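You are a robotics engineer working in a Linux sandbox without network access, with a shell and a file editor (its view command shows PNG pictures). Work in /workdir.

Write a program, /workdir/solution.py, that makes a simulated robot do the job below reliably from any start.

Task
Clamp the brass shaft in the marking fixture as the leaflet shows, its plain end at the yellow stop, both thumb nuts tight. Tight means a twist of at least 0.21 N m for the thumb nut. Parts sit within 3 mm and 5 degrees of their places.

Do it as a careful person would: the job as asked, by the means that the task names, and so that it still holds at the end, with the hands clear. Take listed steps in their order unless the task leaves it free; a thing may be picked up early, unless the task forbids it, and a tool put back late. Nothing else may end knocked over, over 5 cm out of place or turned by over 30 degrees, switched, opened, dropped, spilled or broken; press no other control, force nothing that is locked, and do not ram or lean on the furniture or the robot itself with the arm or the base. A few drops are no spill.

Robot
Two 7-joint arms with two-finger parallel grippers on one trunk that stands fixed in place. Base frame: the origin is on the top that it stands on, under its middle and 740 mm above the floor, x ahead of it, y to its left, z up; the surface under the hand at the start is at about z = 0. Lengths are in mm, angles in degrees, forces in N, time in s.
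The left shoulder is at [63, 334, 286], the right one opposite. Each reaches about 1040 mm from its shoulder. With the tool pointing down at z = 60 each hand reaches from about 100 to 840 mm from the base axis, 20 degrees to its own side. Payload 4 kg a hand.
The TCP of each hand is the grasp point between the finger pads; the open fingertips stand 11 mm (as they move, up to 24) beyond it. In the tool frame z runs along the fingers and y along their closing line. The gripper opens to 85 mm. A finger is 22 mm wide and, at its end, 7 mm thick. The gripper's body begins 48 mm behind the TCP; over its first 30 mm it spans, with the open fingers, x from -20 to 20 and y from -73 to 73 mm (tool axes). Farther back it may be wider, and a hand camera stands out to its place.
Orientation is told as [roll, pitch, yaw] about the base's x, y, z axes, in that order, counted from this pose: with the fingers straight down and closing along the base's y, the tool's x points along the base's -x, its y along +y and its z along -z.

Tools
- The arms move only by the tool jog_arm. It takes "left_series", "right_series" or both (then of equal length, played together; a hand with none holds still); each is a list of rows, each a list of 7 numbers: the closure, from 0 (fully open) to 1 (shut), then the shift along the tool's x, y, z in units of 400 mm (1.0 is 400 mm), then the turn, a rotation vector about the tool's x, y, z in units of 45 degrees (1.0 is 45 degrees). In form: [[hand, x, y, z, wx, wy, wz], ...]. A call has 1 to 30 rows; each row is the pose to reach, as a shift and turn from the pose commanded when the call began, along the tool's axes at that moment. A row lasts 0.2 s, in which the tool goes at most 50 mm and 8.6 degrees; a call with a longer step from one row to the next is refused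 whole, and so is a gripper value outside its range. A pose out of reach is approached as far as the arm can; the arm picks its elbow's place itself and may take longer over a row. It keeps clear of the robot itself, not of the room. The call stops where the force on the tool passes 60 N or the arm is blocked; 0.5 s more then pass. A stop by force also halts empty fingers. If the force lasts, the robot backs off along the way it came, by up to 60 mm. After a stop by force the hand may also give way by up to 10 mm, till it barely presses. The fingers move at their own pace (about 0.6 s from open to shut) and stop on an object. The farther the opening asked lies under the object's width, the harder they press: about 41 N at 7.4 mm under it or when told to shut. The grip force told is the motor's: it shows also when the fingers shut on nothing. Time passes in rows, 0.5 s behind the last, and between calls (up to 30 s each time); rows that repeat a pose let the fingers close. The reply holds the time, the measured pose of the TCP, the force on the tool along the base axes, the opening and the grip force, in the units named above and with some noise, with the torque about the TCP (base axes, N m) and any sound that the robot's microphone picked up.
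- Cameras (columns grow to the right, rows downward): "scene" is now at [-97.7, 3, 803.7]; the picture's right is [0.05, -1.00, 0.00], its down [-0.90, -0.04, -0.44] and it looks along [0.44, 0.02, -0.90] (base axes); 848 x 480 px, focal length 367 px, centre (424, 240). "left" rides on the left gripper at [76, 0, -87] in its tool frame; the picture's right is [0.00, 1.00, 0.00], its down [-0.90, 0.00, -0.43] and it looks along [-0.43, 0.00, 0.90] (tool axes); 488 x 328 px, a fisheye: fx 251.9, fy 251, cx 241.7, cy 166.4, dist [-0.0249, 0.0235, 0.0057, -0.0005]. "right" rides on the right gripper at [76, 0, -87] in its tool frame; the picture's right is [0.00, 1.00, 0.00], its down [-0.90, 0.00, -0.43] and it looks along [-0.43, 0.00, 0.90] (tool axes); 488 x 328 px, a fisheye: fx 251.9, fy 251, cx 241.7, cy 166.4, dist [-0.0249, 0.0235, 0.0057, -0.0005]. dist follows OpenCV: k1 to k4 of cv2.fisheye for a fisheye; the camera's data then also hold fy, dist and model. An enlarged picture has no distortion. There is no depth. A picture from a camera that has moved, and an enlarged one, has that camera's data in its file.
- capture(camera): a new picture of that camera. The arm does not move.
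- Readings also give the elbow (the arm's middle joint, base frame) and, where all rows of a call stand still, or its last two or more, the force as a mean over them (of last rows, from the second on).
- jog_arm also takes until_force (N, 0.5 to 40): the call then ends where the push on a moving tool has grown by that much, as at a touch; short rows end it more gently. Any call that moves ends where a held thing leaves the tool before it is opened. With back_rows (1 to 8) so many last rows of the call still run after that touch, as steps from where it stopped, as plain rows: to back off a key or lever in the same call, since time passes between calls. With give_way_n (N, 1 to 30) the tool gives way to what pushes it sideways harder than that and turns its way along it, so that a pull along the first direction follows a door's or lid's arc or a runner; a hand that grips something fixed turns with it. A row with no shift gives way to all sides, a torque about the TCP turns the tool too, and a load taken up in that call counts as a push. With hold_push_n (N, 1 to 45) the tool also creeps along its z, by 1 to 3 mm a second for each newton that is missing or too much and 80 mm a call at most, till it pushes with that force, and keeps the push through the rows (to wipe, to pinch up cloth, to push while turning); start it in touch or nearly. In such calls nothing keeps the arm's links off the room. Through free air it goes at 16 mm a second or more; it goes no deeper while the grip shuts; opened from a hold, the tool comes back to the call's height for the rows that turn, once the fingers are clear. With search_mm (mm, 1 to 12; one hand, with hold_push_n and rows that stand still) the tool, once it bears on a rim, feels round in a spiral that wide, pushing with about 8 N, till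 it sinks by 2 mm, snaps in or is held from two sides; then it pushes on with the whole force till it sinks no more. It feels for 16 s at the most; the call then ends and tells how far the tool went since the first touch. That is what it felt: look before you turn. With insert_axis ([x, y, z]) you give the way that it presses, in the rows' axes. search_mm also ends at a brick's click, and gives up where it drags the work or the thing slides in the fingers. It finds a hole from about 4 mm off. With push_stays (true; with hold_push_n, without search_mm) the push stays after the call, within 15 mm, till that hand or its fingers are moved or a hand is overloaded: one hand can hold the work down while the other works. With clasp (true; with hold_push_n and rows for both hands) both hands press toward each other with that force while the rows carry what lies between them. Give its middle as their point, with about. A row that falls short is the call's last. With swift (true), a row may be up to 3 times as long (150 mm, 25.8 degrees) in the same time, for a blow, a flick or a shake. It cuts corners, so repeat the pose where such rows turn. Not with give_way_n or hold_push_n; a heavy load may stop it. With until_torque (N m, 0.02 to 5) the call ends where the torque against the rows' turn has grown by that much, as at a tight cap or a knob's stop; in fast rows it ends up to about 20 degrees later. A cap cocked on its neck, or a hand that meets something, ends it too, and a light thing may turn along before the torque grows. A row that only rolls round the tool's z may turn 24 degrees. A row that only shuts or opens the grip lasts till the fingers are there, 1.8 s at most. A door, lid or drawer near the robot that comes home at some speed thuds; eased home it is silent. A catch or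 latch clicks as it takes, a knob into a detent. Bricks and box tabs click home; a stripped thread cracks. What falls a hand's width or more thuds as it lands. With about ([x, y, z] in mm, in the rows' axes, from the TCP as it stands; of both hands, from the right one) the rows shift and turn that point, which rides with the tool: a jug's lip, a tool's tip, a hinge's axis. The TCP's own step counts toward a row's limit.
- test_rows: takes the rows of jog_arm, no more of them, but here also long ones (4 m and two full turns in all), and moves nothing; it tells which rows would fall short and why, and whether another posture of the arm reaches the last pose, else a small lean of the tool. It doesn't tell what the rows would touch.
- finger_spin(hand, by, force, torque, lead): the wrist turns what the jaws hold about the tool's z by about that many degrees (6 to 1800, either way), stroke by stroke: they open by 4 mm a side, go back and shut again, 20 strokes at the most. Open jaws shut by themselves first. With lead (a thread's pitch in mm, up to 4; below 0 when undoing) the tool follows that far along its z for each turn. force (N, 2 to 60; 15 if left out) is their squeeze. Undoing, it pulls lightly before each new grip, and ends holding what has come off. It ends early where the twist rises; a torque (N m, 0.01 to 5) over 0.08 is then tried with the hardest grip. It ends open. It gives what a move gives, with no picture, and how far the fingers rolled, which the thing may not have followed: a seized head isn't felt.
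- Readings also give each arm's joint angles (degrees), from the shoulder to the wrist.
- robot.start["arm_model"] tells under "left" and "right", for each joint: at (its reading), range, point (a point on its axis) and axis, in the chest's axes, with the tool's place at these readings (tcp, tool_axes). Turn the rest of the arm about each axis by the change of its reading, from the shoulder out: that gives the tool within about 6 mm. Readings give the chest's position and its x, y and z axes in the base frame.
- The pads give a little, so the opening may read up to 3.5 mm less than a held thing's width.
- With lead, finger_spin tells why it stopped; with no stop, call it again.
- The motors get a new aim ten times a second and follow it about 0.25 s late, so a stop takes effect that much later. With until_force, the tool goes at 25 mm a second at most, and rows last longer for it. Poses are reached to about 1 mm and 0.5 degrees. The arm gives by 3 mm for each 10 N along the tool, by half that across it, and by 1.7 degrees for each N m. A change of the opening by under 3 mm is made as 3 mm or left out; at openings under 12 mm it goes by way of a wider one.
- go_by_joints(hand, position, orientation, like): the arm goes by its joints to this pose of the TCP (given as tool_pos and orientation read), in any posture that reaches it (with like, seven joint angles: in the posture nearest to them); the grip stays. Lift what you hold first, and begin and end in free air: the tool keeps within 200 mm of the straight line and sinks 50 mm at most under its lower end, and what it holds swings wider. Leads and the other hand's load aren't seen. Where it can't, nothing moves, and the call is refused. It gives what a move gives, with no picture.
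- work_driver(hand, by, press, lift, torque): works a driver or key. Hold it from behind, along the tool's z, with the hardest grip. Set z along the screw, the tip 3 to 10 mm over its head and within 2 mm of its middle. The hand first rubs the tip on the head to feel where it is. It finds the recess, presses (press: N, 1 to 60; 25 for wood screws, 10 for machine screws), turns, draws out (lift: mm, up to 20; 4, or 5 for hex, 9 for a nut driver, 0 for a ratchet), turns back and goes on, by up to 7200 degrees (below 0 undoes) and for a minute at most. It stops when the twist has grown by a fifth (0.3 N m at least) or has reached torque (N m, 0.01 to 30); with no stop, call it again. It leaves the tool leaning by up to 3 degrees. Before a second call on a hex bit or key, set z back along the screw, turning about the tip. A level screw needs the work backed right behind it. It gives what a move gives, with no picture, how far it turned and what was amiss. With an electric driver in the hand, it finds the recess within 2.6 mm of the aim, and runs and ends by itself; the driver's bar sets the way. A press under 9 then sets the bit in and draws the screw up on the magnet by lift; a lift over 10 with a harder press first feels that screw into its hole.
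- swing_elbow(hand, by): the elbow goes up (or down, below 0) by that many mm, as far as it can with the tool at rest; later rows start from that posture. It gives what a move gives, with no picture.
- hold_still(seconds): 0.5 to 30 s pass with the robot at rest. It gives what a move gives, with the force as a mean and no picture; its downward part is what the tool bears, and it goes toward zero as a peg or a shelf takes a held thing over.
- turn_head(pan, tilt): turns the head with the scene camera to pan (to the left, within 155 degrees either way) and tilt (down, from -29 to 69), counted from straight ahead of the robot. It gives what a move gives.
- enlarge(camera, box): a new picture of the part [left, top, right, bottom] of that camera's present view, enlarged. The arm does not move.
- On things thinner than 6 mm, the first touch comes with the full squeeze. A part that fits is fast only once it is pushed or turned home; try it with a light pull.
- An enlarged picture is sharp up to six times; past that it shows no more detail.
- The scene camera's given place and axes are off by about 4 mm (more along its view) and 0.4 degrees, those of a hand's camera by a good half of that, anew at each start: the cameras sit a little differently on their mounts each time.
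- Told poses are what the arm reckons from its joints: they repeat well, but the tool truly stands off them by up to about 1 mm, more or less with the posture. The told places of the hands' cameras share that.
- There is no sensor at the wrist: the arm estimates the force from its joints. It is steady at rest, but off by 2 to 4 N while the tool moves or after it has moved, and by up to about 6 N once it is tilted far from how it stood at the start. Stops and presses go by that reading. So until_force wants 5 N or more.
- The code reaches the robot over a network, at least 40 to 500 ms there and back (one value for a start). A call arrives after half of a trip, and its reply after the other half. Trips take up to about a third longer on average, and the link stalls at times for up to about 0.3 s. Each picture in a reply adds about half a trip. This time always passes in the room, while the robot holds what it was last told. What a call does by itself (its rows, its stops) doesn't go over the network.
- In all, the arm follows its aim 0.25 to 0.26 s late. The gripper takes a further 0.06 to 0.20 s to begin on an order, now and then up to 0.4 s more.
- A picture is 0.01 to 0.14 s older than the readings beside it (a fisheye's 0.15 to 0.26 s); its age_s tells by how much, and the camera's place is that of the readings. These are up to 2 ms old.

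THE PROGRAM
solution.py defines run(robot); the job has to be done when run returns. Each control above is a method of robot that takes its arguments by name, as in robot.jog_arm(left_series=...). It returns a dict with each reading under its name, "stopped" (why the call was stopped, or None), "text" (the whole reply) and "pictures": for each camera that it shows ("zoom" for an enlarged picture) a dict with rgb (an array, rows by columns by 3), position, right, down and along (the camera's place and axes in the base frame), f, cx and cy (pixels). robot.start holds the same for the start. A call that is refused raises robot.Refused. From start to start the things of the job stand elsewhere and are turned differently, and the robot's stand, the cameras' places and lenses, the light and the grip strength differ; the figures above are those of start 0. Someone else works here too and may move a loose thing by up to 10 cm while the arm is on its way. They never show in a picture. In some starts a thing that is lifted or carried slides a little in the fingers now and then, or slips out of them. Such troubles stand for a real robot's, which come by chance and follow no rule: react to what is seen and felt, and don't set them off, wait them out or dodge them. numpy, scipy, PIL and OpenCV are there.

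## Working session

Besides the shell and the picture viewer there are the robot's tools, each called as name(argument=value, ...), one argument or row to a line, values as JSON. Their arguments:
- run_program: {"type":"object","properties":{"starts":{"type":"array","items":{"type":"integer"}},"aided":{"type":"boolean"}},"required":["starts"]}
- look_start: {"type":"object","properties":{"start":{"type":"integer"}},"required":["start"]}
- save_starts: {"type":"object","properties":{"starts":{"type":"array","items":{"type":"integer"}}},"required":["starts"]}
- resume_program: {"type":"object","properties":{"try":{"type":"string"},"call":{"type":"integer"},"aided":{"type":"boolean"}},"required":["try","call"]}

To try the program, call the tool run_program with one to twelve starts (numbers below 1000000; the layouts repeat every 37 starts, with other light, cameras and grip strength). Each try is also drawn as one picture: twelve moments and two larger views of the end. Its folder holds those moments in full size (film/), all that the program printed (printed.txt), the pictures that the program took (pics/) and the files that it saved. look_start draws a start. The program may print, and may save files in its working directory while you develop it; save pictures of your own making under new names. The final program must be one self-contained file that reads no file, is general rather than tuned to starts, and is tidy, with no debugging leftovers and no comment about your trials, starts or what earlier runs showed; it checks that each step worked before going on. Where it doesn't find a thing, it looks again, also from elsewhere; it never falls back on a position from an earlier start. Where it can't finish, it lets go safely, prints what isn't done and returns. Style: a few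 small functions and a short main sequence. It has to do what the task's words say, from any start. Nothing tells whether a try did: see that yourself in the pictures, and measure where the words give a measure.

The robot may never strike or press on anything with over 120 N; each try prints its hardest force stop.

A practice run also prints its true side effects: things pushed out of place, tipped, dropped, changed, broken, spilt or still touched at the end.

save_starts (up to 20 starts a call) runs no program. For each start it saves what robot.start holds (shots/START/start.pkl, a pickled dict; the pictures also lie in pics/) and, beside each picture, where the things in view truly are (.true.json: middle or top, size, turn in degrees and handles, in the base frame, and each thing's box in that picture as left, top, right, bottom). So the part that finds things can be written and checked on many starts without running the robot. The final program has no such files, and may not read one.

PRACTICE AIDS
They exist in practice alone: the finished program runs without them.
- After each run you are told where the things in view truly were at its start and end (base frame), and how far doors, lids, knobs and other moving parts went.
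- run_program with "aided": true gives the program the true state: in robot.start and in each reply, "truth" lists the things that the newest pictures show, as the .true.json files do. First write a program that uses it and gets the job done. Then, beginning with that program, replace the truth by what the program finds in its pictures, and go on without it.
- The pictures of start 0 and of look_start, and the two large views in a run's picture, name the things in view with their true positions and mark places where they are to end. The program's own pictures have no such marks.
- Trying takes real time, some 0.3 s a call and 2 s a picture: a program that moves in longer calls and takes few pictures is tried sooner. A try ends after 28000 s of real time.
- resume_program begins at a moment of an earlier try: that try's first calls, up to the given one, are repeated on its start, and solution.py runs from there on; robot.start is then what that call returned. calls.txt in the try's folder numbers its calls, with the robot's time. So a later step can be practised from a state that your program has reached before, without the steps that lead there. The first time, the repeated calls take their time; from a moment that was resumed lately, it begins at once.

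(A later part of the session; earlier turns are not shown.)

```bash
cd /workdir; cat src/i_look.py src/j_work.py src/z_main.py dev/debug.py
```

```text
# ---------------------------------------------------------------- moving about and looking

AREA = np.array([[-110, -740], [620, 700]])       # the part of the table that is searched


class Scout:
    """Parks the arms, finds the bench, and moves one arm at a time over it. held is the move whose part is in a hand."""

    def __init__(self, robot):
        self.robot, self.arms = robot, (Arm(robot, "left"), Arm(robot, "right"))
        self.held = self.bench = self.planner = None

    def get_ready(self):
        for arm in self.arms:
            arm.rise(arm.parking[2, 3])
            arm.raise_elbow()
        for arm in sorted(self.arms, key=lambda arm: -abs(arm.T[1, 3])):
            arm.go(arm.arc(arm.polar(arm.T, arm.q), arm.polar(arm.parking, np.zeros(7))))
            arm.raise_elbow()
            self.gauge(arm)
        self.robot.turn_head(pan=0, tilt=69)
        self.bench = Bench(self.overview())
        self.planner = Planner(self.bench, self.arms)
        self.measure_plate()
        self.survey()

    def travel(self, arm, goal):
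        for other in self.arms:
            if other is not arm:
                self.park(other)
        if dist(arm.T[:2, 3], goal[:2, 3]) < 6 and turns(arm.T, goal) < 8:
            arm.go(line(arm.T, goal))
        else:
            arm.go(self.planner.route(arm, goal, self.held))
            arm.raise_elbow()

    def park(self, arm):
        if stride(arm.T, arm.parking) > 0.5:
            try:
                arm.go(self.planner.route(arm, arm.parking, None))
            except Trouble:
                arm.rise(arm.parking[2, 3])
                arm.raise_elbow()
                arm.go(self.planner.route(arm, arm.parking, None))
            arm.raise_elbow()
            arm.set_opening(85)

    def in_the_way(self):
        return [(TRUNK, np.eye(4))] + [thing for arm in self.arms for thing in arm.in_the_way()]

    def look(self, arm, point, radius):
        arm.rest()
        return View(arm.picture(point, radius), self.in_the_way(), arm.mount)

    def inspect(self, arm, point, radius, kinds):
        """Looks at the point and brings what is known of the plate and the parts there up to date; gives the eye."""
        view = self.look(arm, point, radius)
        if dist(point[:2], self.bench.plate[:2, 3]) < 100:
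            self.bench.follow_plate(view)
        self.bench.spot(view, kinds, point, radius + 25)
        return view.eye

    def overview(self):
        """The whole area from the head's camera, joined from six enlarged pictures."""
        view = View(self.robot.capture(camera="scene")["pictures"]["scene"], [])
        whole = np.array(view.rgb.shape[1::-1])
        corners = np.clip(view.project(list(itertools.product(*AREA.T, [0]))), 0, whole)
        low, high = corners.min(axis=0), corners.max(axis=0)
        size = whole * ((high - low + [16, 8]) / (whole * [3, 2])).max()
        tiles = itertools.product(*map(np.linspace, low, high - size, (3, 2)))
        boxes = [np.r_[corner, corner + size].round().astype(int).tolist() for corner in tiles]
        return from_above([self.robot.enlarge(camera="scene", box=box)["pictures"]["zoom"] for box in boxes], self.in_the_way(), *AREA)

    def gauge(self, arm):
        """Finds how the hand's camera sits on its mount, from where it shows the finger pads."""
        for opening in (70, 60, 50):
            arm.set_opening(opening)
            view, shape = View(arm.picture(arm.T[:3, 3], opening / 2 + 25), []), pad_shape(arm.width)
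            T = best_fit(view, shape, arm.T, [range(-6, 7, 2)] * 2 + [[0]] * 4, [3, 3, 3, 0.1, 0.1, 0.1], (2, 1.5, 1, 0.5), arm.T)
            if agreement(view, shape, T) > 0.5:
                arm.mount = inv(view.T) @ arm.T @ inv(T) @ view.T
                return arm.set_opening(85)
        raise Trouble(f"the {arm.side} hand's camera could not be gauged")

    def measure_plate(self):
        for arm, tool in itertools.islice(self.planner.viewpoints(self.arms, self.bench.plate[:3, 3], 240), 3):
            self.travel(arm, tool)
            if self.bench.follow_plate(self.look(arm, self.bench.plate[:3, 3], 130), 14):
                return
        raise Trouble("the plate could not be made out")

    def survey(self, missed=None):
        """Looks from the head, from the parked hands and then from closer by, until every part is found; missed is a kind that was not."""
        for arm in self.arms:
            self.park(arm)
        view = self.overview()
        view.T = self.bench.plate @ inv(fit([view], BOTH, self.bench.plate, [10, 10, 8, 0.4, 0.4, 1], (10, 8, 6, 4, 3, 2, 1, 1))) @ view.T
        self.bench.leaflet = find_leaflet(view, self.bench.plate, self.bench.mat)
        self.bench.spot(view, self.bench.lacking())
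        for arm in self.arms:
            self.bench.spot(self.look(arm, apply(arm.T @ CAMERA, [0, -70, 400]), 220), KINDS)
        places = [(np.array([x, y, 0]), 380, 200) for y in (-500, -250, 0, 250, 500) for x in (170, 400)]
        places += [(apply(self.bench.plate @ seat, kind.shape.middle), 200, 90) for kind in self.bench.lacking()[:1] for seat in kind.seats]
        visited = []
        for _ in range(2 * len(places)):
            doubtful = [part for part in self.bench.loose()
                        if part not in visited and not part.seen_closely and (part.kind is missed or self.bench.doubts(part))][:1]
            if not doubtful and not (self.bench.lacking() and places):
                break
            for part in doubtful:
                part.score, visited = min(part.score, SURE - 0.1), visited + [part]
            point, away, radius = (doubtful[0].middle, 230, 80) if doubtful else places.pop()
            for arm, tool in itertools.islice(self.planner.viewpoints(self.arms, point, away), 1):
                self.travel(arm, tool)
                self.inspect(arm, point, radius, KINDS if doubtful else self.bench.lacking())



# ---------------------------------------------------------------- taking and putting


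class Fitter(Scout):
    """Takes the parts and puts them in their places."""

    def approach(self, kind, seat):
        """Plans and looks by turns, from ever closer, until the hand is just over the part; gives the move."""
        eyes = []
        for i in range(12):
            if kind in self.bench.lacking() and not (i and any(part.kind is kind for part in self.bench.loose())):
                self.survey(kind)
            if self.bench.filled(seat):
                return None
            move = self.planner.next_move(kind, seat)
            arm, part, tool = move.arm, move.part, move.start @ move.grasp
            over = dist(arm.T[:2, 3], tool[:2, 3]) < 25 and part.eye in eyes[-2:]      # a stud may hide it in the last look
            if i and not over and stride(arm.T, raised(tool, HIGH)) < 0.3:
                part.score -= 0.1
                break
            arm.set_opening(self.planner.opening(move, move.start))
            if over and stride(arm.T, raised(tool, LOW)) < 0.3 + turns(arm.T, tool) / 7.5 < 1.6:
                return move
            self.travel(arm, raised(tool, LOW if over else HIGH))
            eyes.append(self.inspect(arm, part.middle, *((part.kind.shape.size + 20, [part.kind]) if over else (120, KINDS))))
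        raise Trouble(f"the {kind.name} could not be made out")

    def take(self, move):
        arm, tool, name = move.arm, move.start @ move.grasp, move.part.kind.name
        arm.settle(raised(tool, LOW))
        arm.lower(tool[2, 3] + 6, 5)
        if arm.T[2, 3] < tool[2, 3] + 8:
            arm.lower(tool[2, 3] - 5 * (move.part.kind is WASHER))      # a washer is so thin that the tips must feel for the ground
        if arm.T[2, 3] > tool[2, 3] + 3:
            raise Trouble(f"the fingers met something on their way to the {name}")
        if move.part.kind is NUT and dist(move.start[:2, 3], move.goal[:2, 3]) < 3 and move.seat is not None:       # on its stud already
            return self.tighten(move)
        arm.set_opening(move.width - 8)
        if not self.grips(move):
            arm.set_opening(self.planner.opening(move, move.start))
            raise Trouble(f"the fingers did not close squarely on the {name}")
        self.held = move._replace(grasp=move.grasp @ pose(apply(inv(tool), arm.T[:3, 3]) * [1, 0, 1]))      # the fingers centre it
        self.origin = arm.T
        arm.lift(LOW)
        self.check_hold()

    @staticmethod
    def grips(move):
        return -4.5 < move.arm.width - move.width < 2

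    def check_hold(self):
        """Measures how the part sits in the fingers, and the plate if it is below; then plans the rest of the move again."""
        move = self.held
        arm, part, kind = move.arm, move.part, move.part.kind
        part.T = arm.T @ inv(move.grasp)
        view = self.look(arm, part.middle - 12 * Z, kind.shape.size + 35)
        view.things = view.robot + self.bench.fixed()
        kept, turned = (best_fit(view, kind.shape, part.T, [(0, -3, 3), (0, -1.5, 1.5), sinks, [0], tips, [0]], [2, 1, 3, 0.4, slack, 0.6],
                                 (2.5, 2, 1, 0.5), arm.T) for sinks, tips, slack in (((0, -3, 3), [0], 0.15), ((0, 5), (0, -9, 9), 5)))
        part.T = turned if agreement(view, kind.shape, turned) > agreement(view, kind.shape, kept) + 0.08 else kept
        if agreement(view, kind.shape, part.T) < 0.35 or not self.grips(move):
            raise Trouble(f"the {kind.name} is not in the fingers as it was taken")
        if dist(part.middle[:2], self.bench.plate[:2, 3]) < 100:
            self.bench.follow_plate(view)
        self.held = move = move._replace(grasp=inv(part.T) @ arm.T)
        if move.seat is not None:
            self.held = self.planner.to_seat(part, move.seat, held=move) or self.planner.aside(part, move)
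        if not self.held:
            self.held = move
            raise Trouble(f"the {kind.name} has shifted too far in the fingers")

    def put(self):
        """Brings the held part over its seat, looking as it nears, and lets it in; one that has no seat is set down."""
        for _ in range(7):
            move = self.held
            if move.seat is None:
                return self.set_down()
            arm, over = move.arm, raised(move.goal @ move.grasp, move.part.kind.entry + 4)
            if stride(arm.T, over) > 0.09 and (dist(arm.T[:3, 3], over[:3, 3]) > 3 or turns(arm.T, over) > 3):
                self.travel(arm, raised(over, 30 * (dist(arm.T[:2, 3], over[:2, 3]) > 10)))
            else:
                arm.settle(over)
                if self.insert(move):
                    return self.tighten(move) if move.part.kind is NUT else self.release(move)
                arm.go(line(arm.T, over, 10))
            self.check_hold()
        raise Trouble(f"the {move.part.kind.name} did not go down to its place")

    def insert(self, move):
        """Lowers the part into its seat; gives whether it got there."""
        arm, kind, height = move.arm, move.part.kind, (move.goal @ move.grasp)[2, 3]
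        if kind is NUT:
            if arm.lower(height + 5) > 7:
                arm.feel()
            return arm.T[2, 3] - height < kind.entry - 2
        if kind is SHAFT and arm.lower(height + 7) < 2:
            way = self.bench.plate[:3, :3] @ kind.offset
            if arm.touch(-2.2 * way, 1) < 1:
                return False
            arm.go([pose(0.8 * unit(way)) @ arm.T])
        if arm.lower(height - 2) > 6 and kind is not SHAFT:
            arm.feel()
        return arm.T[2, 3] - height < 4

    def tighten(self, move):
        """Runs the nut down its stud until it is tight; one that binds on the way is backed off and started again."""
        arm, height = move.arm, (move.goal @ move.grasp)[2, 3]
        for _ in range(8):
            stopped, left = arm.spin(1800), arm.T[2, 3] - height
            if left < 4.5 and "torque" in stopped:
                move.part.seat = move.seat
            if left < (4.5 if stopped else -3):
                break
            if stopped:
                arm.spin(-720)
        self.release(move)

    def set_down(self):
        move = self.held
        tool = move.goal @ move.grasp
        self.travel(move.arm, raised(tool, 30))
        self.check_hold()
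        move = self.held
        tool = move.goal @ move.grasp
        self.travel(move.arm, raised(tool, 15))
        move.arm.lower(tool[2, 3] - 3)
        self.release(move)

    def release(self, move):
        """Lets go and looks at the part."""
        arm, part = move.arm, move.part
        arm.set_opening(self.planner.opening(move, move.goal))
        self.held, part.T = None, move.goal if move.seat is None else self.bench.plate @ move.seat
        arm.lift(70)
        part.score = 0
        self.inspect(arm, part.middle, part.kind.shape.size + 35, [part.kind])

    def recover(self):
        """After a failed step: lifts the hands clear, sets down what is held and forgets where it is."""
        move = self.held
        for arm in self.arms:
            arm.rest()
            arm.rise(150)
        if move and move.arm.width > move.arm.opening + 2:
            aside = self.planner.aside(move.part, move)
            for tool in (aside.goal @ aside.grasp, self.origin) if aside else (self.origin,):
                with contextlib.suppress(Trouble):
                    self.travel(move.arm, raised(tool, LOW))
                    break
            move.arm.lower(10, 4)
            move.arm.set_opening(min(85, move.width + 16))
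            move.arm.rise(move.arm.T[2, 3] + HIGH)
        self.held, self.bench.parts = None, [part for part in self.bench.parts if not move or part is not move.part]


# ---------------------------------------------------------------- the job

def fill(fitter, kind, seat):
    """Fills one seat, with a somewhat different plan after each failure."""
    for attempt in range(14):
        try:
            move = fitter.approach(kind, seat)
            if move:
                fitter.take(move)
            if fitter.held:
                fitter.put()
            fitter.planner.whim = np.zeros((3, 3))
        except (Trouble, fitter.robot.Refused) as trouble:
            print(f"Trying again: {trouble}.")
            fitter.recover()
            fitter.bench.parts = [part for part in fitter.bench.parts if part.kind is not kind or part.seat is not None or attempt % 2 == 0]
            fitter.planner.whim = np.random.default_rng(attempt).normal(0, 2, (3, 3))
        if fitter.bench.filled(seat):
            return
    raise Trouble(f"the {kind.name} could not be put in its place")


def run(robot):
    fitter, to_do = Fitter(robot), [(kind, seat) for kind in KINDS for seat in kind.seats]
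    try:
        fitter.get_ready()
        while to_do:
            fill(fitter, *to_do[0])
            to_do.pop(0)
        print("The shaft is clamped and both thumb nuts are tight.")
    except (Trouble, robot.Refused) as trouble:
        print(f"Stopped, as {trouble}. Not fitted: {', '.join(kind.name for kind, _ in to_do)}.")
    for arm in fitter.arms if fitter.planner else ():
        with contextlib.suppress(Trouble, robot.Refused):
            fitter.park(arm)
# ---- development wrapper (not part of the final program)
import pickle, time, traceback, builtins, os
np.set_printoptions(suppress=True, linewidth=200, precision=1)
LOG=open('log.txt','a'); STATE={'n':0,'t0':time.time(),'clock':0,'calls':0}; VIEWS=[]
def say(*a):
    LOG.write(f"[{STATE['clock']:.0f}s c{STATE['calls']}] "+' '.join(str(x) for x in a)+'\n'); LOG.flush()
def p6(T): return '('+' '.join(f'{v:.1f}' for v in T[:3,3])+' | '+' '.join(f'{v:.1f}' for v in turn_of(T))+')'
def pp(p): return f"{p.kind.name.split()[-1]}({' '.join(f'{v:.1f}' for v in p.middle)} T{angle(p.T[:3,2],Z):.0f} s{p.score:.2f})"
def draw(view,items,name):
    im=np.ascontiguousarray((view.rgb[:,:,::-1]*255).astype(np.uint8)); keep=view.things
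    for sh,T in items:
        view.things=view.robot+[t for t in keep if t[0] is not sh]
        _,u,_,w=view.expect(sh,T)
        for p,ww in list(zip(u,w))[::2]: cv2.circle(im,tuple(np.round(p*8).astype(int)),6,(255,0,255) if ww==w.max() else (255,255,0),-1,cv2.LINE_AA,3)
    view.things=keep; STATE['n']+=1; name=f"v{STATE['n']:03d}_{name}"; cv2.putText(im,name,(3,14),0,.5,(0,255,255),1); cv2.imwrite(name+'.jpg',im,[1,90]); return name
def wrap(cls,name,before=None,after=None):
    f=getattr(cls,name)
    def g(self,*a,**k):
        b=before(self,*a,**k) if before else None
        r=f(self,*a,**k)
        if after: after(self,r,b,*a,**k)
        return r
    setattr(cls,name,g)
def dump_view(v): return dict(rgb=(v.rgb*255+.5).astype(np.uint8),f=v.f,centre=v.centre,told=v.T,T=v.T)
def dump_bench(B): return dict(plate=B.plate,mat=B.mat,leaflet=B.leaflet,parts=[(KINDS.index(p.kind),p.T,p.score,p.seat) for p in B.parts])
def record(name,view,**k):
    J=STATE['job']; pickle.dump(dict(view=dump_view(view),arms=[(a.q,a.T,a.width) for a in J.arms],truth=STATE.get('truth'),**k),open(name+'.pkl','wb'))
def after_spot(B,r,b,view,kinds,*near):
    n=draw(view,[p.thing for p in B.parts],'spot'); record(n,view,before=b,after=dump_bench(B),kinds=[KINDS.index(k) for k in kinds],near=near)
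    say(n,' '.join(pp(p) for p in B.parts if p.eye==view.eye),'lack',[k.name for k in B.lacking()])
wrap(Bench,'spot',lambda B,*a:dump_bench(B),after_spot)
def after_look(J,v,b,*a): STATE['view']=v
wrap(Scout,'look',None,after_look)
wrap(Scout,'overview',lambda J:STATE.update(job=J))
wrap(Scout,'gauge',None,lambda J,r,b,arm:say('cal',arm.side,'mount',p6(arm.mount)))
wrap(Scout,'measure_plate',None,lambda J,r,b:say('plate',p6(J.bench.plate)))
def tr(p):
    T=[t for t in STATE.get('truth') or [] if p.kind.name.split()[-1] in t['name']]
    t=min(T,key=lambda t:dist(t['centre'],p.middle)) if T else None
    return f"TRUE{np.array(t['centre'])-p.middle}T{t['tilt']}" if t else ''
def pm(m): return f"{pp(m.part)} {'seat' if m.seat is not None else 'ASIDE'} {m.arm.side} w{m.width} c{m.cost:.1f} L{angle((m.start@m.grasp)[:3,2],-Z):.0f}/{angle((m.goal@m.grasp)[:3,2],-Z):.0f}"
wrap(Planner,'next_move',None,lambda P,m,b,*a:say('plan',pm(m),tr(m.part)))
_ch=Fitter.check_hold
def check_hold(J,*a):
    m=J.held; P0=J.bench.plate; before=dump_bench(J.bench)
    try: return _ch(J,*a)
    finally:
        v=STATE['view']; n=draw(v,[m.part.thing,(PLATE,J.bench.plate)],'hold'); record(n,v,before=before,grasp=m.grasp,kind=KINDS.index(m.part.kind),side=m.arm.side,T=m.part.T,width=m.width)
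        mid=pose(apply(inv(m.grasp),m.part.kind.shape.middle)); v.things=v.robot+J.bench.fixed()
        say(n,'slip',p6(inv(mid)@inv(m.arm.T)@m.part.T@m.grasp@mid),f'a{agreement(v,m.part.kind.shape,m.part.T):.2f} w{m.arm.width}','plate',p6(inv(P0)@J.bench.plate),pm(J.held) if J.held else None,tr(m.part))
Fitter.check_hold=check_hold
wrap(Arm,'touch',lambda A,*a:(0,A.T[:3,3],A.force),lambda A,r,b,s,*a,**k:say('touch',f'left {r:.1f}','moved',A.T[:3,3]-b[1],'dF',A.force-b[2]) if r>1 or a[0]<3 else 0)
wrap(Arm,'feel',lambda A:A.T[:3,3],lambda A,r,b:say('FEEL moved',A.T[:3,3]-b))
wrap(Arm,'settle',lambda A,g:STATE['calls'],lambda A,r,b,g:say('settle',STATE['calls']-b,(A.T-g)[:3,3],f'{turns(A.T,g):.1f}'))
wrap(Arm,'set_opening',lambda A,o:(A.opening,A.T[:3,3],A.force),lambda A,r,b,o:say('  grip',b[0],'->',o,'w',A.width,'moved',A.T[:3,3]-b[1],'dF',A.force-b[2]) if o<b[0] and b[0]<70 and A.width>o+2 else 0)
wrap(Fitter,'take',None,lambda J,r,b,m:say('took w',m.arm.width))
wrap(Fitter,'release',None,lambda J,r,b,m:say('confirm',pp(m.part),'SEATED' if m.part.seat is not None else 'loose',p6(inv(m.goal)@m.part.T) if m.part.seat is None else '',tr(m.part)))
_go=Arm.go
def go(A,path):
    T0,q0=A.T,A.q
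    try: _go(A,path)
    except Trouble: say('NOGO from',p6(T0),q0,'to',p6(path[-1]),len(path),'at',p6(A.T),A.q); raise
Arm.go=go
wrap(Scout,'survey',None,lambda J,r,b,*a:say('surveyed; leaflet',p6(J.bench.leaflet),[t['centre'] for t in STATE.get('truth') or [] if 'leaf' in t['name']]))
class Spy:
    def __init__(s,robot):
        s.robot=robot; s.start=robot.start; s.Refused=robot.Refused; STATE['truth']=robot.start.get('truth')
        pickle.dump({k:v for k,v in robot.start.items() if k!='pictures'},open('start.pkl','wb'))
    def __getattr__(s,name):
        def call(**k):
            STATE['calls']+=1; r=getattr(s.robot,name)(**k); STATE['clock']=r.get('clock',STATE['clock'])
            if r.get('truth'): STATE['truth']=r['truth']
            extra=[l for l in r['text'].splitlines() if not re.match(r'(clock|left_|right_|chest|head pan)',l)]
            extra=[l for l in extra if not re.search('joints allow|stops so far|^stopped',l)]
            if name=='test_rows':
                if 'fall short' in r['text']: say('TEST',r['text'][:230])
                return r
            if name in('finger_spin','go_by_joints') or 'search_mm' in k or r.get('stopped') and 'as much as was asked' not in r['stopped'] or 'sound' in r['text']: say(name,'stopped:',r.get('stopped'),'|',' '.join(extra)[:600],r.get('left_tool_pos'),r.get('right_tool_pos'))
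            return r
        return call
import re
_run=run
def print(*a):
    say('PRINT',*a); builtins.print(*a); STATE['troubles']=STATE.get('troubles',0)+1
    if STATE['troubles']==globals().get('MAXT',10): raise KeyError('too many troubles')
class Far:
    T=pose([0,0,2000]); eye=(0,0,2000)
    def grain(s,p): return 1.0
_fill=fill
def fill(J,kind,seat,*a):
    if J.bench.filled(seat): return
    start={k:v for k,v in J.robot.start.items()}
    pickle.dump(dict(start=start,bench=dump_bench(J.bench),arms=[(a.mount,a.opening) for a in J.arms]),open(f"state_c{STATE['calls']}.pkl",'wb'))
    say('FILL',kind.name); _fill(J,kind,seat,*a)
def resumed(J,robot):
    S=pickle.load(open(RESUME,'rb')); now=robot.start; robot.start=S['start']; J.robot=robot; J.held=None; J.arms=Arm(robot,'left'),Arm(robot,'right'); STATE['job']=J
    for a,(m,o) in zip(J.arms,S['arms']): a.mount,a.opening=m,o; a.note(now)
    B=J.bench=Bench.__new__(Bench); b=S['bench']; B.plate,B.mat,B.leaflet,B.parts=b['plate'],b['mat'],b['leaflet'],[]
    for k,T,sc,seat in b['parts']:
        p=Part(KINDS[k],T,sc,Far()); p.seat=None if seat is None else min(KINDS[k].seats,key=lambda s:np.abs(s-seat).sum()); B.parts.append(p)
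    B.last_view=Far(); J.planner=Planner(B,J.arms); STATE['calls']=int(RESUME.split('_c')[-1][:-4]); pickle.dump({k:v for k,v in robot.start.items() if k!='pictures'},open('start.pkl','wb'))
    J.get_ready=lambda:0
RESUME=globals().get('RESUME')
if RESUME: Fitter.__init__=resumed
def run(robot):
    try: _run(Spy(robot))
    except Exception: say(traceback.format_exc()); builtins.print('CRASH',traceback.format_exc()[-300:])
```

```bash
cd /workdir; cat src/d_things.py src/b_shape.py
```

```text
# ---------------------------------------------------------------- the things of the job

def slab(x, y, low, high):
    return [(x[0], low), (x[1], low), (x[1], high), (x[0], high)], y


def pinned(shape, *xs):
    shape.foot = -0.2
    for x in xs:
        shape.rod([x, 0, -10], [x, 0, 0], 4, (1, None))
        shape.pins += [[x, 0, -depth] for depth in range(2, 10)]
    return shape


def bored(shape, height, radius):
    return shape.hole([0, 0, height], Z, radius).hole([0, 0, 0], -Z, radius)


def plate_shape():
    shape = Shape().prism(*slab((-62.5, 62.5), (-100, 100), -14, 0)).prism(*slab((-62.5, 62.5), (-116.5, 116.5), -18, -14))
    for x, y in itertools.product((-37.5, -12.5, 12.5, 37.5), range(-75, 76, 25)):
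        if (x, abs(y)) != (12.5, 50):
            shape.hole([x, y, 0], Z, 4.25)
    for x, y in itertools.product((-45, 45), (-108.5, 108.5)):
        shape.hole([x, y, -13], Z, 4.7)
    return shape.rod([4.5, -50, 0], [4.5, -50, 77], 4, (None, 1)).rod([4.5, 50, 0], [4.5, 50, 77], 4, (None, 1))


def add_trays(shape):
    shape.prism(*slab((-62.5, 68.5), (156.5, 333.5), -18, -2)).prism(*slab((-75, 55), (-367, -152), -18, -12))
    for y in (-176, -232, -288, -344):
        shape.rod([-50, y, -12], [-50, y, -2.5], 7).rod([-50, y, -2.5], [-50, y, 10], 3.7)
    for y in (-217, -307):
        shape.prism([(5, -12), (35, -12), (35, -1), (20, -12 + 0.1), (5, -1)], (y - 5, y + 5), 0.5, [(0, 3, 4), (1, 2, 3)])
    return shape


PLATE, TRAYS, BOTH = plate_shape(), add_trays(Shape(5)), add_trays(plate_shape())       # from the middle of the plate's top
PLATE_HEIGHT = 18
FLOORS = np.array([(c.min(axis=0), c.max(axis=0)) for c in PLATE.corners[:2] + TRAYS.corners[:2]])
LEAFLET = Shape(10).prism([(0, 0), (193, 0), (96, 265)], (-210, 210))     # from the middle of its front foot


class Kind:
    """A sort of part.

    rests: how it can lie, each a tilt and the span of turns about the vertical that look different;
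    faces: where it can be gripped, each a closing axis, a width and the corners of the patch that the pads touch;
    alike: the turn about its own z after which it is the same again (0 if it is round);
    seats: its poses on the plate; offset: from a seat to where the hand is to bring it;
    entry: how far it sinks from the first touch to there; flips: turns after which its body looks much the same.
    """

    def __init__(self, name, colour, shape, rests, faces, alike, seats, entry, offset=0 * Z, flips=()):
        self.name, self.colour, self.shape, self.faces = name, colour, shape, faces
        self.alike, self.seats, self.entry, self.offset = alike, seats, entry, offset
        body = shape.middle * [1, 1, 0] + Z * shape.pieces[..., 2].max() / 2
        self.flips = [pose(body, turn) @ pose(-body) for turn in (0 * Z, *flips)]
        self.rests, self.poses, shape.paint = [], [], colour if colour in PAINTS else None
        for tilt, span in rests:
            T = pose(turn=tilt) @ pose(-shape.middle)
            self.rests.append(raised(T, -apply(T, shape.pieces)[..., 2].min()))
            self.poses += [pose(turn=Z * a) @ self.rests[-1] for a in np.arange(0, span, 200 / shape.size)]

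    def levelled(self, T, leeway):
        """The pose, set level about the part's middle if it nearly is; small parts may be off by more."""
        ups = [s * axis for axis in T[:3, :3].T for s in (1, -1)] if self.alike else [
            T[:3, 2], -T[:3, 2], unit(Z - T[:3, 2] * T[2, 2])]
        up, middle = max(ups, key=lambda way: way[2]), apply(T, self.shape.middle)
        tilt = angle(up, Z)
        return pose(middle, unit(np.cross(up, Z)) * tilt) @ pose(-middle) @ T if tilt < leeway / self.shape.size ** 1.1 else T

    def tilt(self, T):
        """By how much the part must be tipped to stand as in its seat."""
        return abs(angle(T[:3, 2], Z) - angle(self.seats[0][:3, 2], Z))

    def misfit(self, T, seat):
        """How far the pose is from the seat, in shares of what is allowed (3 mm, 5 degrees)."""
        turn = turns(self.twins(T), seat).min() if self.alike else angle(T[:3, 2], seat[:3, 2])
        return max(dist(apply(T, self.shape.middle), apply(seat, self.shape.middle)) / 3, turn / 5)

    def twins(self, T):
        """The poses that can't be told from this one; of a round part, some with a level y axis."""
        if not self.alike:
            T = frame(T[:3, 3], np.cross(Z, T[:3, 2]) if abs(T[2, 2]) < 0.9999 else Y, T[:3, 2])
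        return np.array([T @ pose(turn=Z * a) for a in range(0, 360, self.alike or 15)])


def pair(x, z):
    return [pose([x, y, z]) for y in (-50, 50)]


UP, OVER, SIDE, END = (0, 0, 0), (180, 0, 0), (90, 0, 0), (0, 90, 0)
BLOCK_RESTS = [(UP, 180), (SIDE, 360), (END, 360), (OVER, 180)]
VEE_OUTLINE = [(-20, 0), (20, 0), (20, 30.5), (16, 30.5), (0, 14.5), (-16, 30.5), (-20, 30.5)]

STOP = Kind("end stop", "yellow", pinned(Shape().prism(*slab((-20, 20), (-10, 10), 0, 40.5), 1.0), -12.5, 12.5), BLOCK_RESTS,
            [(X, 40, (0, -9, 1), (0, 9, 39.5)), (Y, 20, (-19, 0, 1), (19, 0, 39.5))], 180, [pose([-25, -75, 0])], 10,
            flips=[90 * Y, 180 * Y, 270 * Y])
VEE = Kind("vee block", "blue", pinned(Shape().prism(VEE_OUTLINE, (-10, 10), 0.7, [(0, 1, 2, 3, 4), (0, 1, 4, 5, 6)]), -12.5, 12.5),
           BLOCK_RESTS, [(X, 40, (0, -9.5, 1), (0, 9.5, 30)), (Y, 20, (-19, 0, 1), (19, 0, 17))], 180, pair(-25, 0), 10,
           flips=[180 * X])
POST = Kind("heel post", "black", pinned(Shape(1.5).rod([0, 0, 0], [0, 0, 43.5], 9, (1, 1)), 0), [(UP, 1), (SIDE, 360), (OVER, 1)],
            [(Y, 18, (0, 0, 1), (0, 0, 42.5))], 0, pair(37.5, 0), 10, flips=[180 * X])
SHAFT = Kind("shaft", "yellow", Shape().rod([0, 0, 0], [0, 0, 127], 11.85, (1, 1)).rod([0, 0, 127], [0, 0, 147], 7.3, (None, 1)),
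             [(SIDE, 360)], [(Y, 24, (0, 0, 58), (0, 0, 78))], 0, [pose([-25, -65.7, 31.5], -90 * X)], 21, offset=5.2 * Y)
STRAP = Kind("strap", "red", bored(Shape().prism([(-38, 0), (43, 0), (43, 15), (-20, 15), (-38, 6)], (-11, 11)), 15, 5),
             [(UP, 360), (SIDE, 360), ((-90, 0, 0), 360), (OVER, 360)],
             [(Y, 22, (-20, 0, 0.5), (30, 0, 14.5)), (Z, 15, (-20, -10.5, 7.5), (30, 10.5, 7.5))], 360, pair(4.5, 43.5), 33.5,
             flips=180 * np.eye(3))
WASHER = Kind("washer", "grey", bored(Shape(1.2).rod([0, 0, 0], [0, 0, 5], 11, (0.3, 0.3)), 5, 4.9), [(UP, 1), ((25, 0, 0), 360)],
              [(Y, 22, (0, 0, 0.3), (0, 0, 4.7))], 0, pair(4.5, 58.5), 10.5, offset=8 * Z)
NUT = Kind("thumb nut", "black", bored(Shape(1.2, 3.9).rod([0, 0, 4], [0, 0, 15], 14.3, (1, 1)).rod([0, 0, 0], [0, 0, 4], 9, (0.3, None)), 15, 5),
           [(UP, 1), (SIDE, 360), (OVER, 1), ((25, 0, 0), 360)], [(Y, 27, (0, 0, 4.5), (0, 0, 14.5))], 0, pair(4.5, 63.5), 13.5, flips=[180 * X])
KINDS = [STOP, VEE, POST, SHAFT, STRAP, WASHER, NUT]        # in the leaflet's order


# ---------------------------------------------------------------- finding things

SURE, LIKELY = 0.6, 0.38      # scores


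def outline_scores(view, shape, T, anchor, spots):
    """How well the shape's outline would lie on edges with its anchor moved to each of these pixels."""
    _, u, normals, weights = (a[::max(1, len(a) // 70)] for a in view.expect(shape, T, anywhere=True))
    return view.edges_at(u - view.project(anchor), normals, spots) @ np.float32(weights / weights.sum())


def spots_of(view, colour, half, gap):
    """Pixels, about a gap apart, round which a square of this half width (mm) mostly has the colour."""
    grain = view.T[2, 3] / view.f
    stride, side = max(1, round(gap / grain)), 2 * round(half / grain) + 1
    maybe, sure = (cv2.blur(f(view.colours[colour]), (side, side))[::stride, ::stride] for f in (np.ceil, np.floor))
    return np.argwhere((maybe > 0.5) & (sure > 0.1))[:, ::-1] * stride


def find_plate(view):
    """The plate's pose; the trays beside it tell its two ends apart."""
    spots = spots_of(view, "grey", 50, 2)
    guesses = []
    for turn in range(-90, 90, 2):
        T = pose([*view.on_level(np.median(spots, axis=0), PLATE_HEIGHT)], Z * turn)
        scores = outline_scores(view, PLATE, T, T[:3, 3], spots)
        guesses.append((scores.max(), turn, *view.on_level(spots[scores.argmax()], PLATE_HEIGHT)))
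    fits = [fit([view], PLATE, pose(at, Z * (turn + half)), [10, 10, 0.1, 0.1, 0.1, 5], (6, 4, 3, 2, 1))
            for _, turn, *at in sorted(guesses)[-4:] for half in (0, 180)]
    return max(fits, key=lambda T: agreement(view, BOTH, T))


def find_mat(view):
    """The corners of the green mat."""
    green = cv2.morphologyEx(view.colours["green"].astype(np.uint8), cv2.MORPH_OPEN, np.ones((41, 41)))
    return view.on_level(cv2.convexHull(cv2.findNonZero(green))[:, 0], 0)[:, :2]


def on_mat(mat, places, margin=0.0):
    planes = ConvexHull(mat).equations
    return (places[..., :2] @ planes[:, :2].T + planes[:, 2] < -margin).all(axis=-1)


def find_leaflet(view, plate, mat):
    """The pose of the leaflet that stands behind the plate, from the two corners of its foot."""
    paper = cv2.morphologyEx(np.uint8(view.colours["grey"] > 0), cv2.MORPH_OPEN, np.ones((7, 7)))
    pixels = np.argwhere(paper[::2, ::2]) * 2
    patch = cv2.connectedComponents(cv2.dilate(paper, np.ones((13, 13))))[1][tuple(pixels.T)]
    places = view.on_level(pixels[:, ::-1], 0)
    x, y, _ = apply(inv(plate), places).T
    behind = on_mat(mat, places, 10) & view.shows(places) & (x > 110)
    behind &= patch == np.bincount(patch[behind]).argmax()
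    left, right = (places[np.argmax(np.where(behind, side * y - 1.5 * x, -1e6))] for side in (1, -1))
    return fit([view], LEAFLET, frame((left + right) / 2, left - right, Z), [10, 10, 0.1, 0.1, 0.1, 3], (10, 6, 4, 2))


def search(view, kind, ground, wanted):
    """Poses, with their scores, at which the picture shows parts of this kind; wanted picks the places to search."""
    spots = spots_of(view, kind.colour, 7, 1.5)
    spots = spots[wanted(view.on_level(spots, 15))]
    spots = spots[view.shows(view.on_level(spots, 22))]
    if not len(spots):
        return []
    places = view.on_level(spots, 15)
    scores = np.zeros((len(kind.poses), len(spots)), np.float32)

    def put(rest, spot):
        height = apply(rest, kind.shape.middle)[2]
        level = ground(view.on_level(spot, height + 8))
        return pose(view.on_level(spot, level + height) - Z * height) @ rest
    cells = np.unique((places[:, :2] - places[:, :2].min(axis=0)) // (view.T[2, 3] / 7), axis=0, return_inverse=True)[1].ravel()
    for cell, (i, rest) in itertools.product(np.unique(cells), enumerate(kind.poses)):
        T = put(rest, spots[cells == cell].mean(axis=0))
        scores[i, cells == cell] = outline_scores(view, kind.shape, T, apply(T, kind.shape.middle), spots[cells == cell])
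    found = []
    while len(found) < 10 and scores.max() > 0.3 and sum(score > SURE for score, _ in found) <= len(kind.seats):
        away = dist(places, places[scores.max(axis=0).argmax()])
        near = np.where(away < 0.7 * kind.shape.size, scores, 0)
        tried = []
        for i in np.argsort(-near.max(axis=1)):
            alike = [j for j in tried if kind.poses[i][2, :3] @ kind.poses[j][2, :3] > 0.999]
            if len(alike) < 2 and all(abs(turn_of(kind.poses[i] @ inv(kind.poses[j]))[2]) > 40 for j in alike):
                tried.append(i)
        fits = [fit([view], kind.shape, put(kind.poses[i], spots[near[i].argmax()]), [5, 5, 5, 4, 4, 10], (4, 3, 3, 2, 2, 1, 1))
                for i in tried if near[i].max() > 0.7 * near.max()]
        T = max(fits, key=lambda T: belief(view, kind, T))
        fits = [T, fit([view], kind.shape, T, [12, 12, 12, 4, 4, 10], (2, 2, 1, 1))] if view.T[2, 3] < 350 else [T]      # it may lie on another
        found.append(max(((belief(view, kind, T), T) for T in fits), key=lambda f: f[0]))
        scores[:, away < max(13, 0.7 * kind.shape.size)] = 0
    return found


def belief(view, kind, T):
    """How well the picture bears out a part at this pose; what is mostly out of sight or lies oddly counts for less."""
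    edges, share = agreement(view, kind.shape, T), view.share(kind.shape, T)
    maybe, sure, beyond = view.filling(kind.shape, T, kind.colour)
    credit = max(0, edges - 0.55)       # a clear outline makes up for colours that are lost in the gloss
    filled = min(1, (maybe + credit / 2) / 0.85) ** 2 * min(1, (sure + credit) / 0.25)
    score = edges * filled if kind is WASHER else (0.3 + 0.7 * edges) * filled * (1 - beyond)
    if kind.shape.pins:     # they tell which way up it is, and can't be sunk in the mat
        score *= 1 + 0.15 * view.steel(kind.shape, T) - np.clip(-0.03 * (apply(T, kind.shape.pieces)[..., 2].min() + 4), 0, 0.15)
    return score * min(1, share / 0.6) * (1 if T[2, 2] > 0.98 or kind is SHAFT else 0.94)


# ---------------------------------------------------------------- shapes

class Shape:
    """A rigid thing as samples of its edges (to fit it to pictures) and as convex solids.

    Edges under the height foot, those of pins or a collar, show poorly, but they tell which way up it is.
    """

    def __init__(self, gap=2.0, foot=-np.inf):
        self.gap, self.foot, self.solids, self.corners, self.paint, self.pins = gap, foot, [], [], None, []
        self.edges = np.zeros((0, 13))      # middle of the rounding, tangent, both faces' normals, radius

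    def edge(self, points, tangent, n1, n2, radius):
        columns = [np.broadcast_to(c, points.shape) for c in (tangent, n1, n2)]
        self.edges = np.vstack([self.edges, np.column_stack([points, *columns, np.full(len(points), radius)])])

    def rounded(self, points, tangent, n1, n2, radius):
        inward = (n1 + n2) / (1 + np.sum(n1 * n2, axis=-1, keepdims=True))
        self.edge(points - radius * inward, tangent, n1, n2, radius)

    def solid(self, corners):
        self.corners.append(np.asarray(corners, float))
        self.solids.append(np.unique(ConvexHull(corners).equations.round(4), axis=0))
        return self

    def box(self, low, high):
        return self.solid(list(itertools.product(*zip(low, high))))

    def prism(self, outline, ends, radius=0.5, pieces=None):
        """An outline (x, z; counter-clockwise) drawn out between two values of y; pieces are its convex parts."""
        P = np.array([[x, 0, z] for x, z in outline], float)
        tangents = unit(np.roll(P, -1, 0) - P)
        normals = np.cross(Y, tangents)
        for i, p in enumerate(P):
            for side, y in zip((-Y, Y), ends):
                self.rounded(steps(p, P[(i + 1) % len(P)], self.gap) + Y * y, tangents[i], normals[i], side, radius)
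            if tangents[i] @ normals[i - 1] < -0.3:
                self.rounded(steps(p + Y * ends[0], p + Y * ends[1], self.gap), Y, normals[i - 1], normals[i], radius)
        for piece in pieces or [range(len(P))]:
            self.solid([P[i] + Y * y for i in piece for y in ends])
        return self

    def circle(self, axis, radius):
        a = steps(0, 2 * np.pi, min(self.gap / radius, 0.5))
        u = unit(np.cross(axis, [0.3, 0.9, 0.1]))
        return np.outer(np.cos(a), u) + np.outer(np.sin(a), np.cross(axis, u))

    def rod(self, a, b, radius, bevel=(0.0, 0.0)):
        """A cylinder from a to b with chamfered ends; an end whose bevel is None shows no rim."""
        a, b = np.array(a, float), np.array(b, float)
        axis = unit(b - a)
        out = self.circle(axis, radius)
        for end, normal, r in ((a, -axis, bevel[0]), (b, axis, bevel[1])):
            slope = unit(normal + out) if r else out
            if r is not None:
                self.edge(end + (radius - r) * out, np.cross(axis, out), normal, slope, 0)
            if r:
                self.edge(end + radius * out - r * normal, np.cross(axis, out), slope, out, 0)
        for side in (-1, 1):
            self.edge(steps(a, b, self.gap), side * axis, 0, 0, radius)
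        out = out[np.linspace(0, len(out), 12, endpoint=False).astype(int)]
        return self.solid(np.vstack([a + radius * out, b + radius * out]))

    def hole(self, at, normal, radius):
        out = self.circle(normal, radius)
        self.edge(np.asarray(at) + radius * out, np.cross(normal, out), normal, normal, 0)
        return self

    def pieces(self):
        """The corners of the solids, in one array."""
        return np.array([np.resize(corners, (24, 3)) for corners in self.corners])

    def middle(self):
        return (self.pieces.min(axis=(0, 1)) + self.pieces.max(axis=(0, 1))) / 2

    def size(self):
        return dist(self.pieces, self.middle).max()

    def planes(self):
        """The planes that bound the solids, in one array."""
        return np.float32(np.stack([np.resize(planes, (max(map(len, self.solids)), 4)) for planes in self.solids], axis=1))

    def outline(self, eye):
        """Points and tangents of the edges that face the eye, and which of them are silhouette."""
        mid, tangent, n1, n2 = (self.edges[:, i:i + 3] for i in (0, 3, 6, 9))
        radius, sight = self.edges[:, 12:], eye - mid
        f1, f2 = (np.sum(n * sight, axis=1) > 0 for n in (n1, n2))
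        limb = ~n1.any(axis=1)
        side = unit(np.cross(tangent, sight))
        side[np.sum(side * (n1 + n2), axis=1) < 0] *= -1
        rim = limb | (f1 != f2)
        points = mid + radius * np.where(rim[:, None], side, unit(n1 + n2))
        keep = limb | f1 | f2
        keep[keep] = ~self.hides(points[keep], eye, 0.7)
        return points[keep], tangent[keep], rim[keep]

    def hides(self, points, eye, inset=0.0):
        """Which of the points lie behind this shape, made smaller by inset, as seen from the eye."""
        start = self.planes @ np.float32(np.vstack([points.T, np.ones(len(points))])) + np.float32(inset)
        rate = (self.planes @ np.float32([*eye, 1]) + np.float32(inset + 1e-4))[..., None] - start
        t = -start / np.where(rate == 0, np.float32(1e-6), rate)
        enter, leave = np.where(rate < 0, t, 0).max(axis=0), np.where(rate < 0, 1, t).min(axis=0)
        return (np.maximum(enter, 0) < np.minimum(leave, 0.9)).any(axis=0)
```

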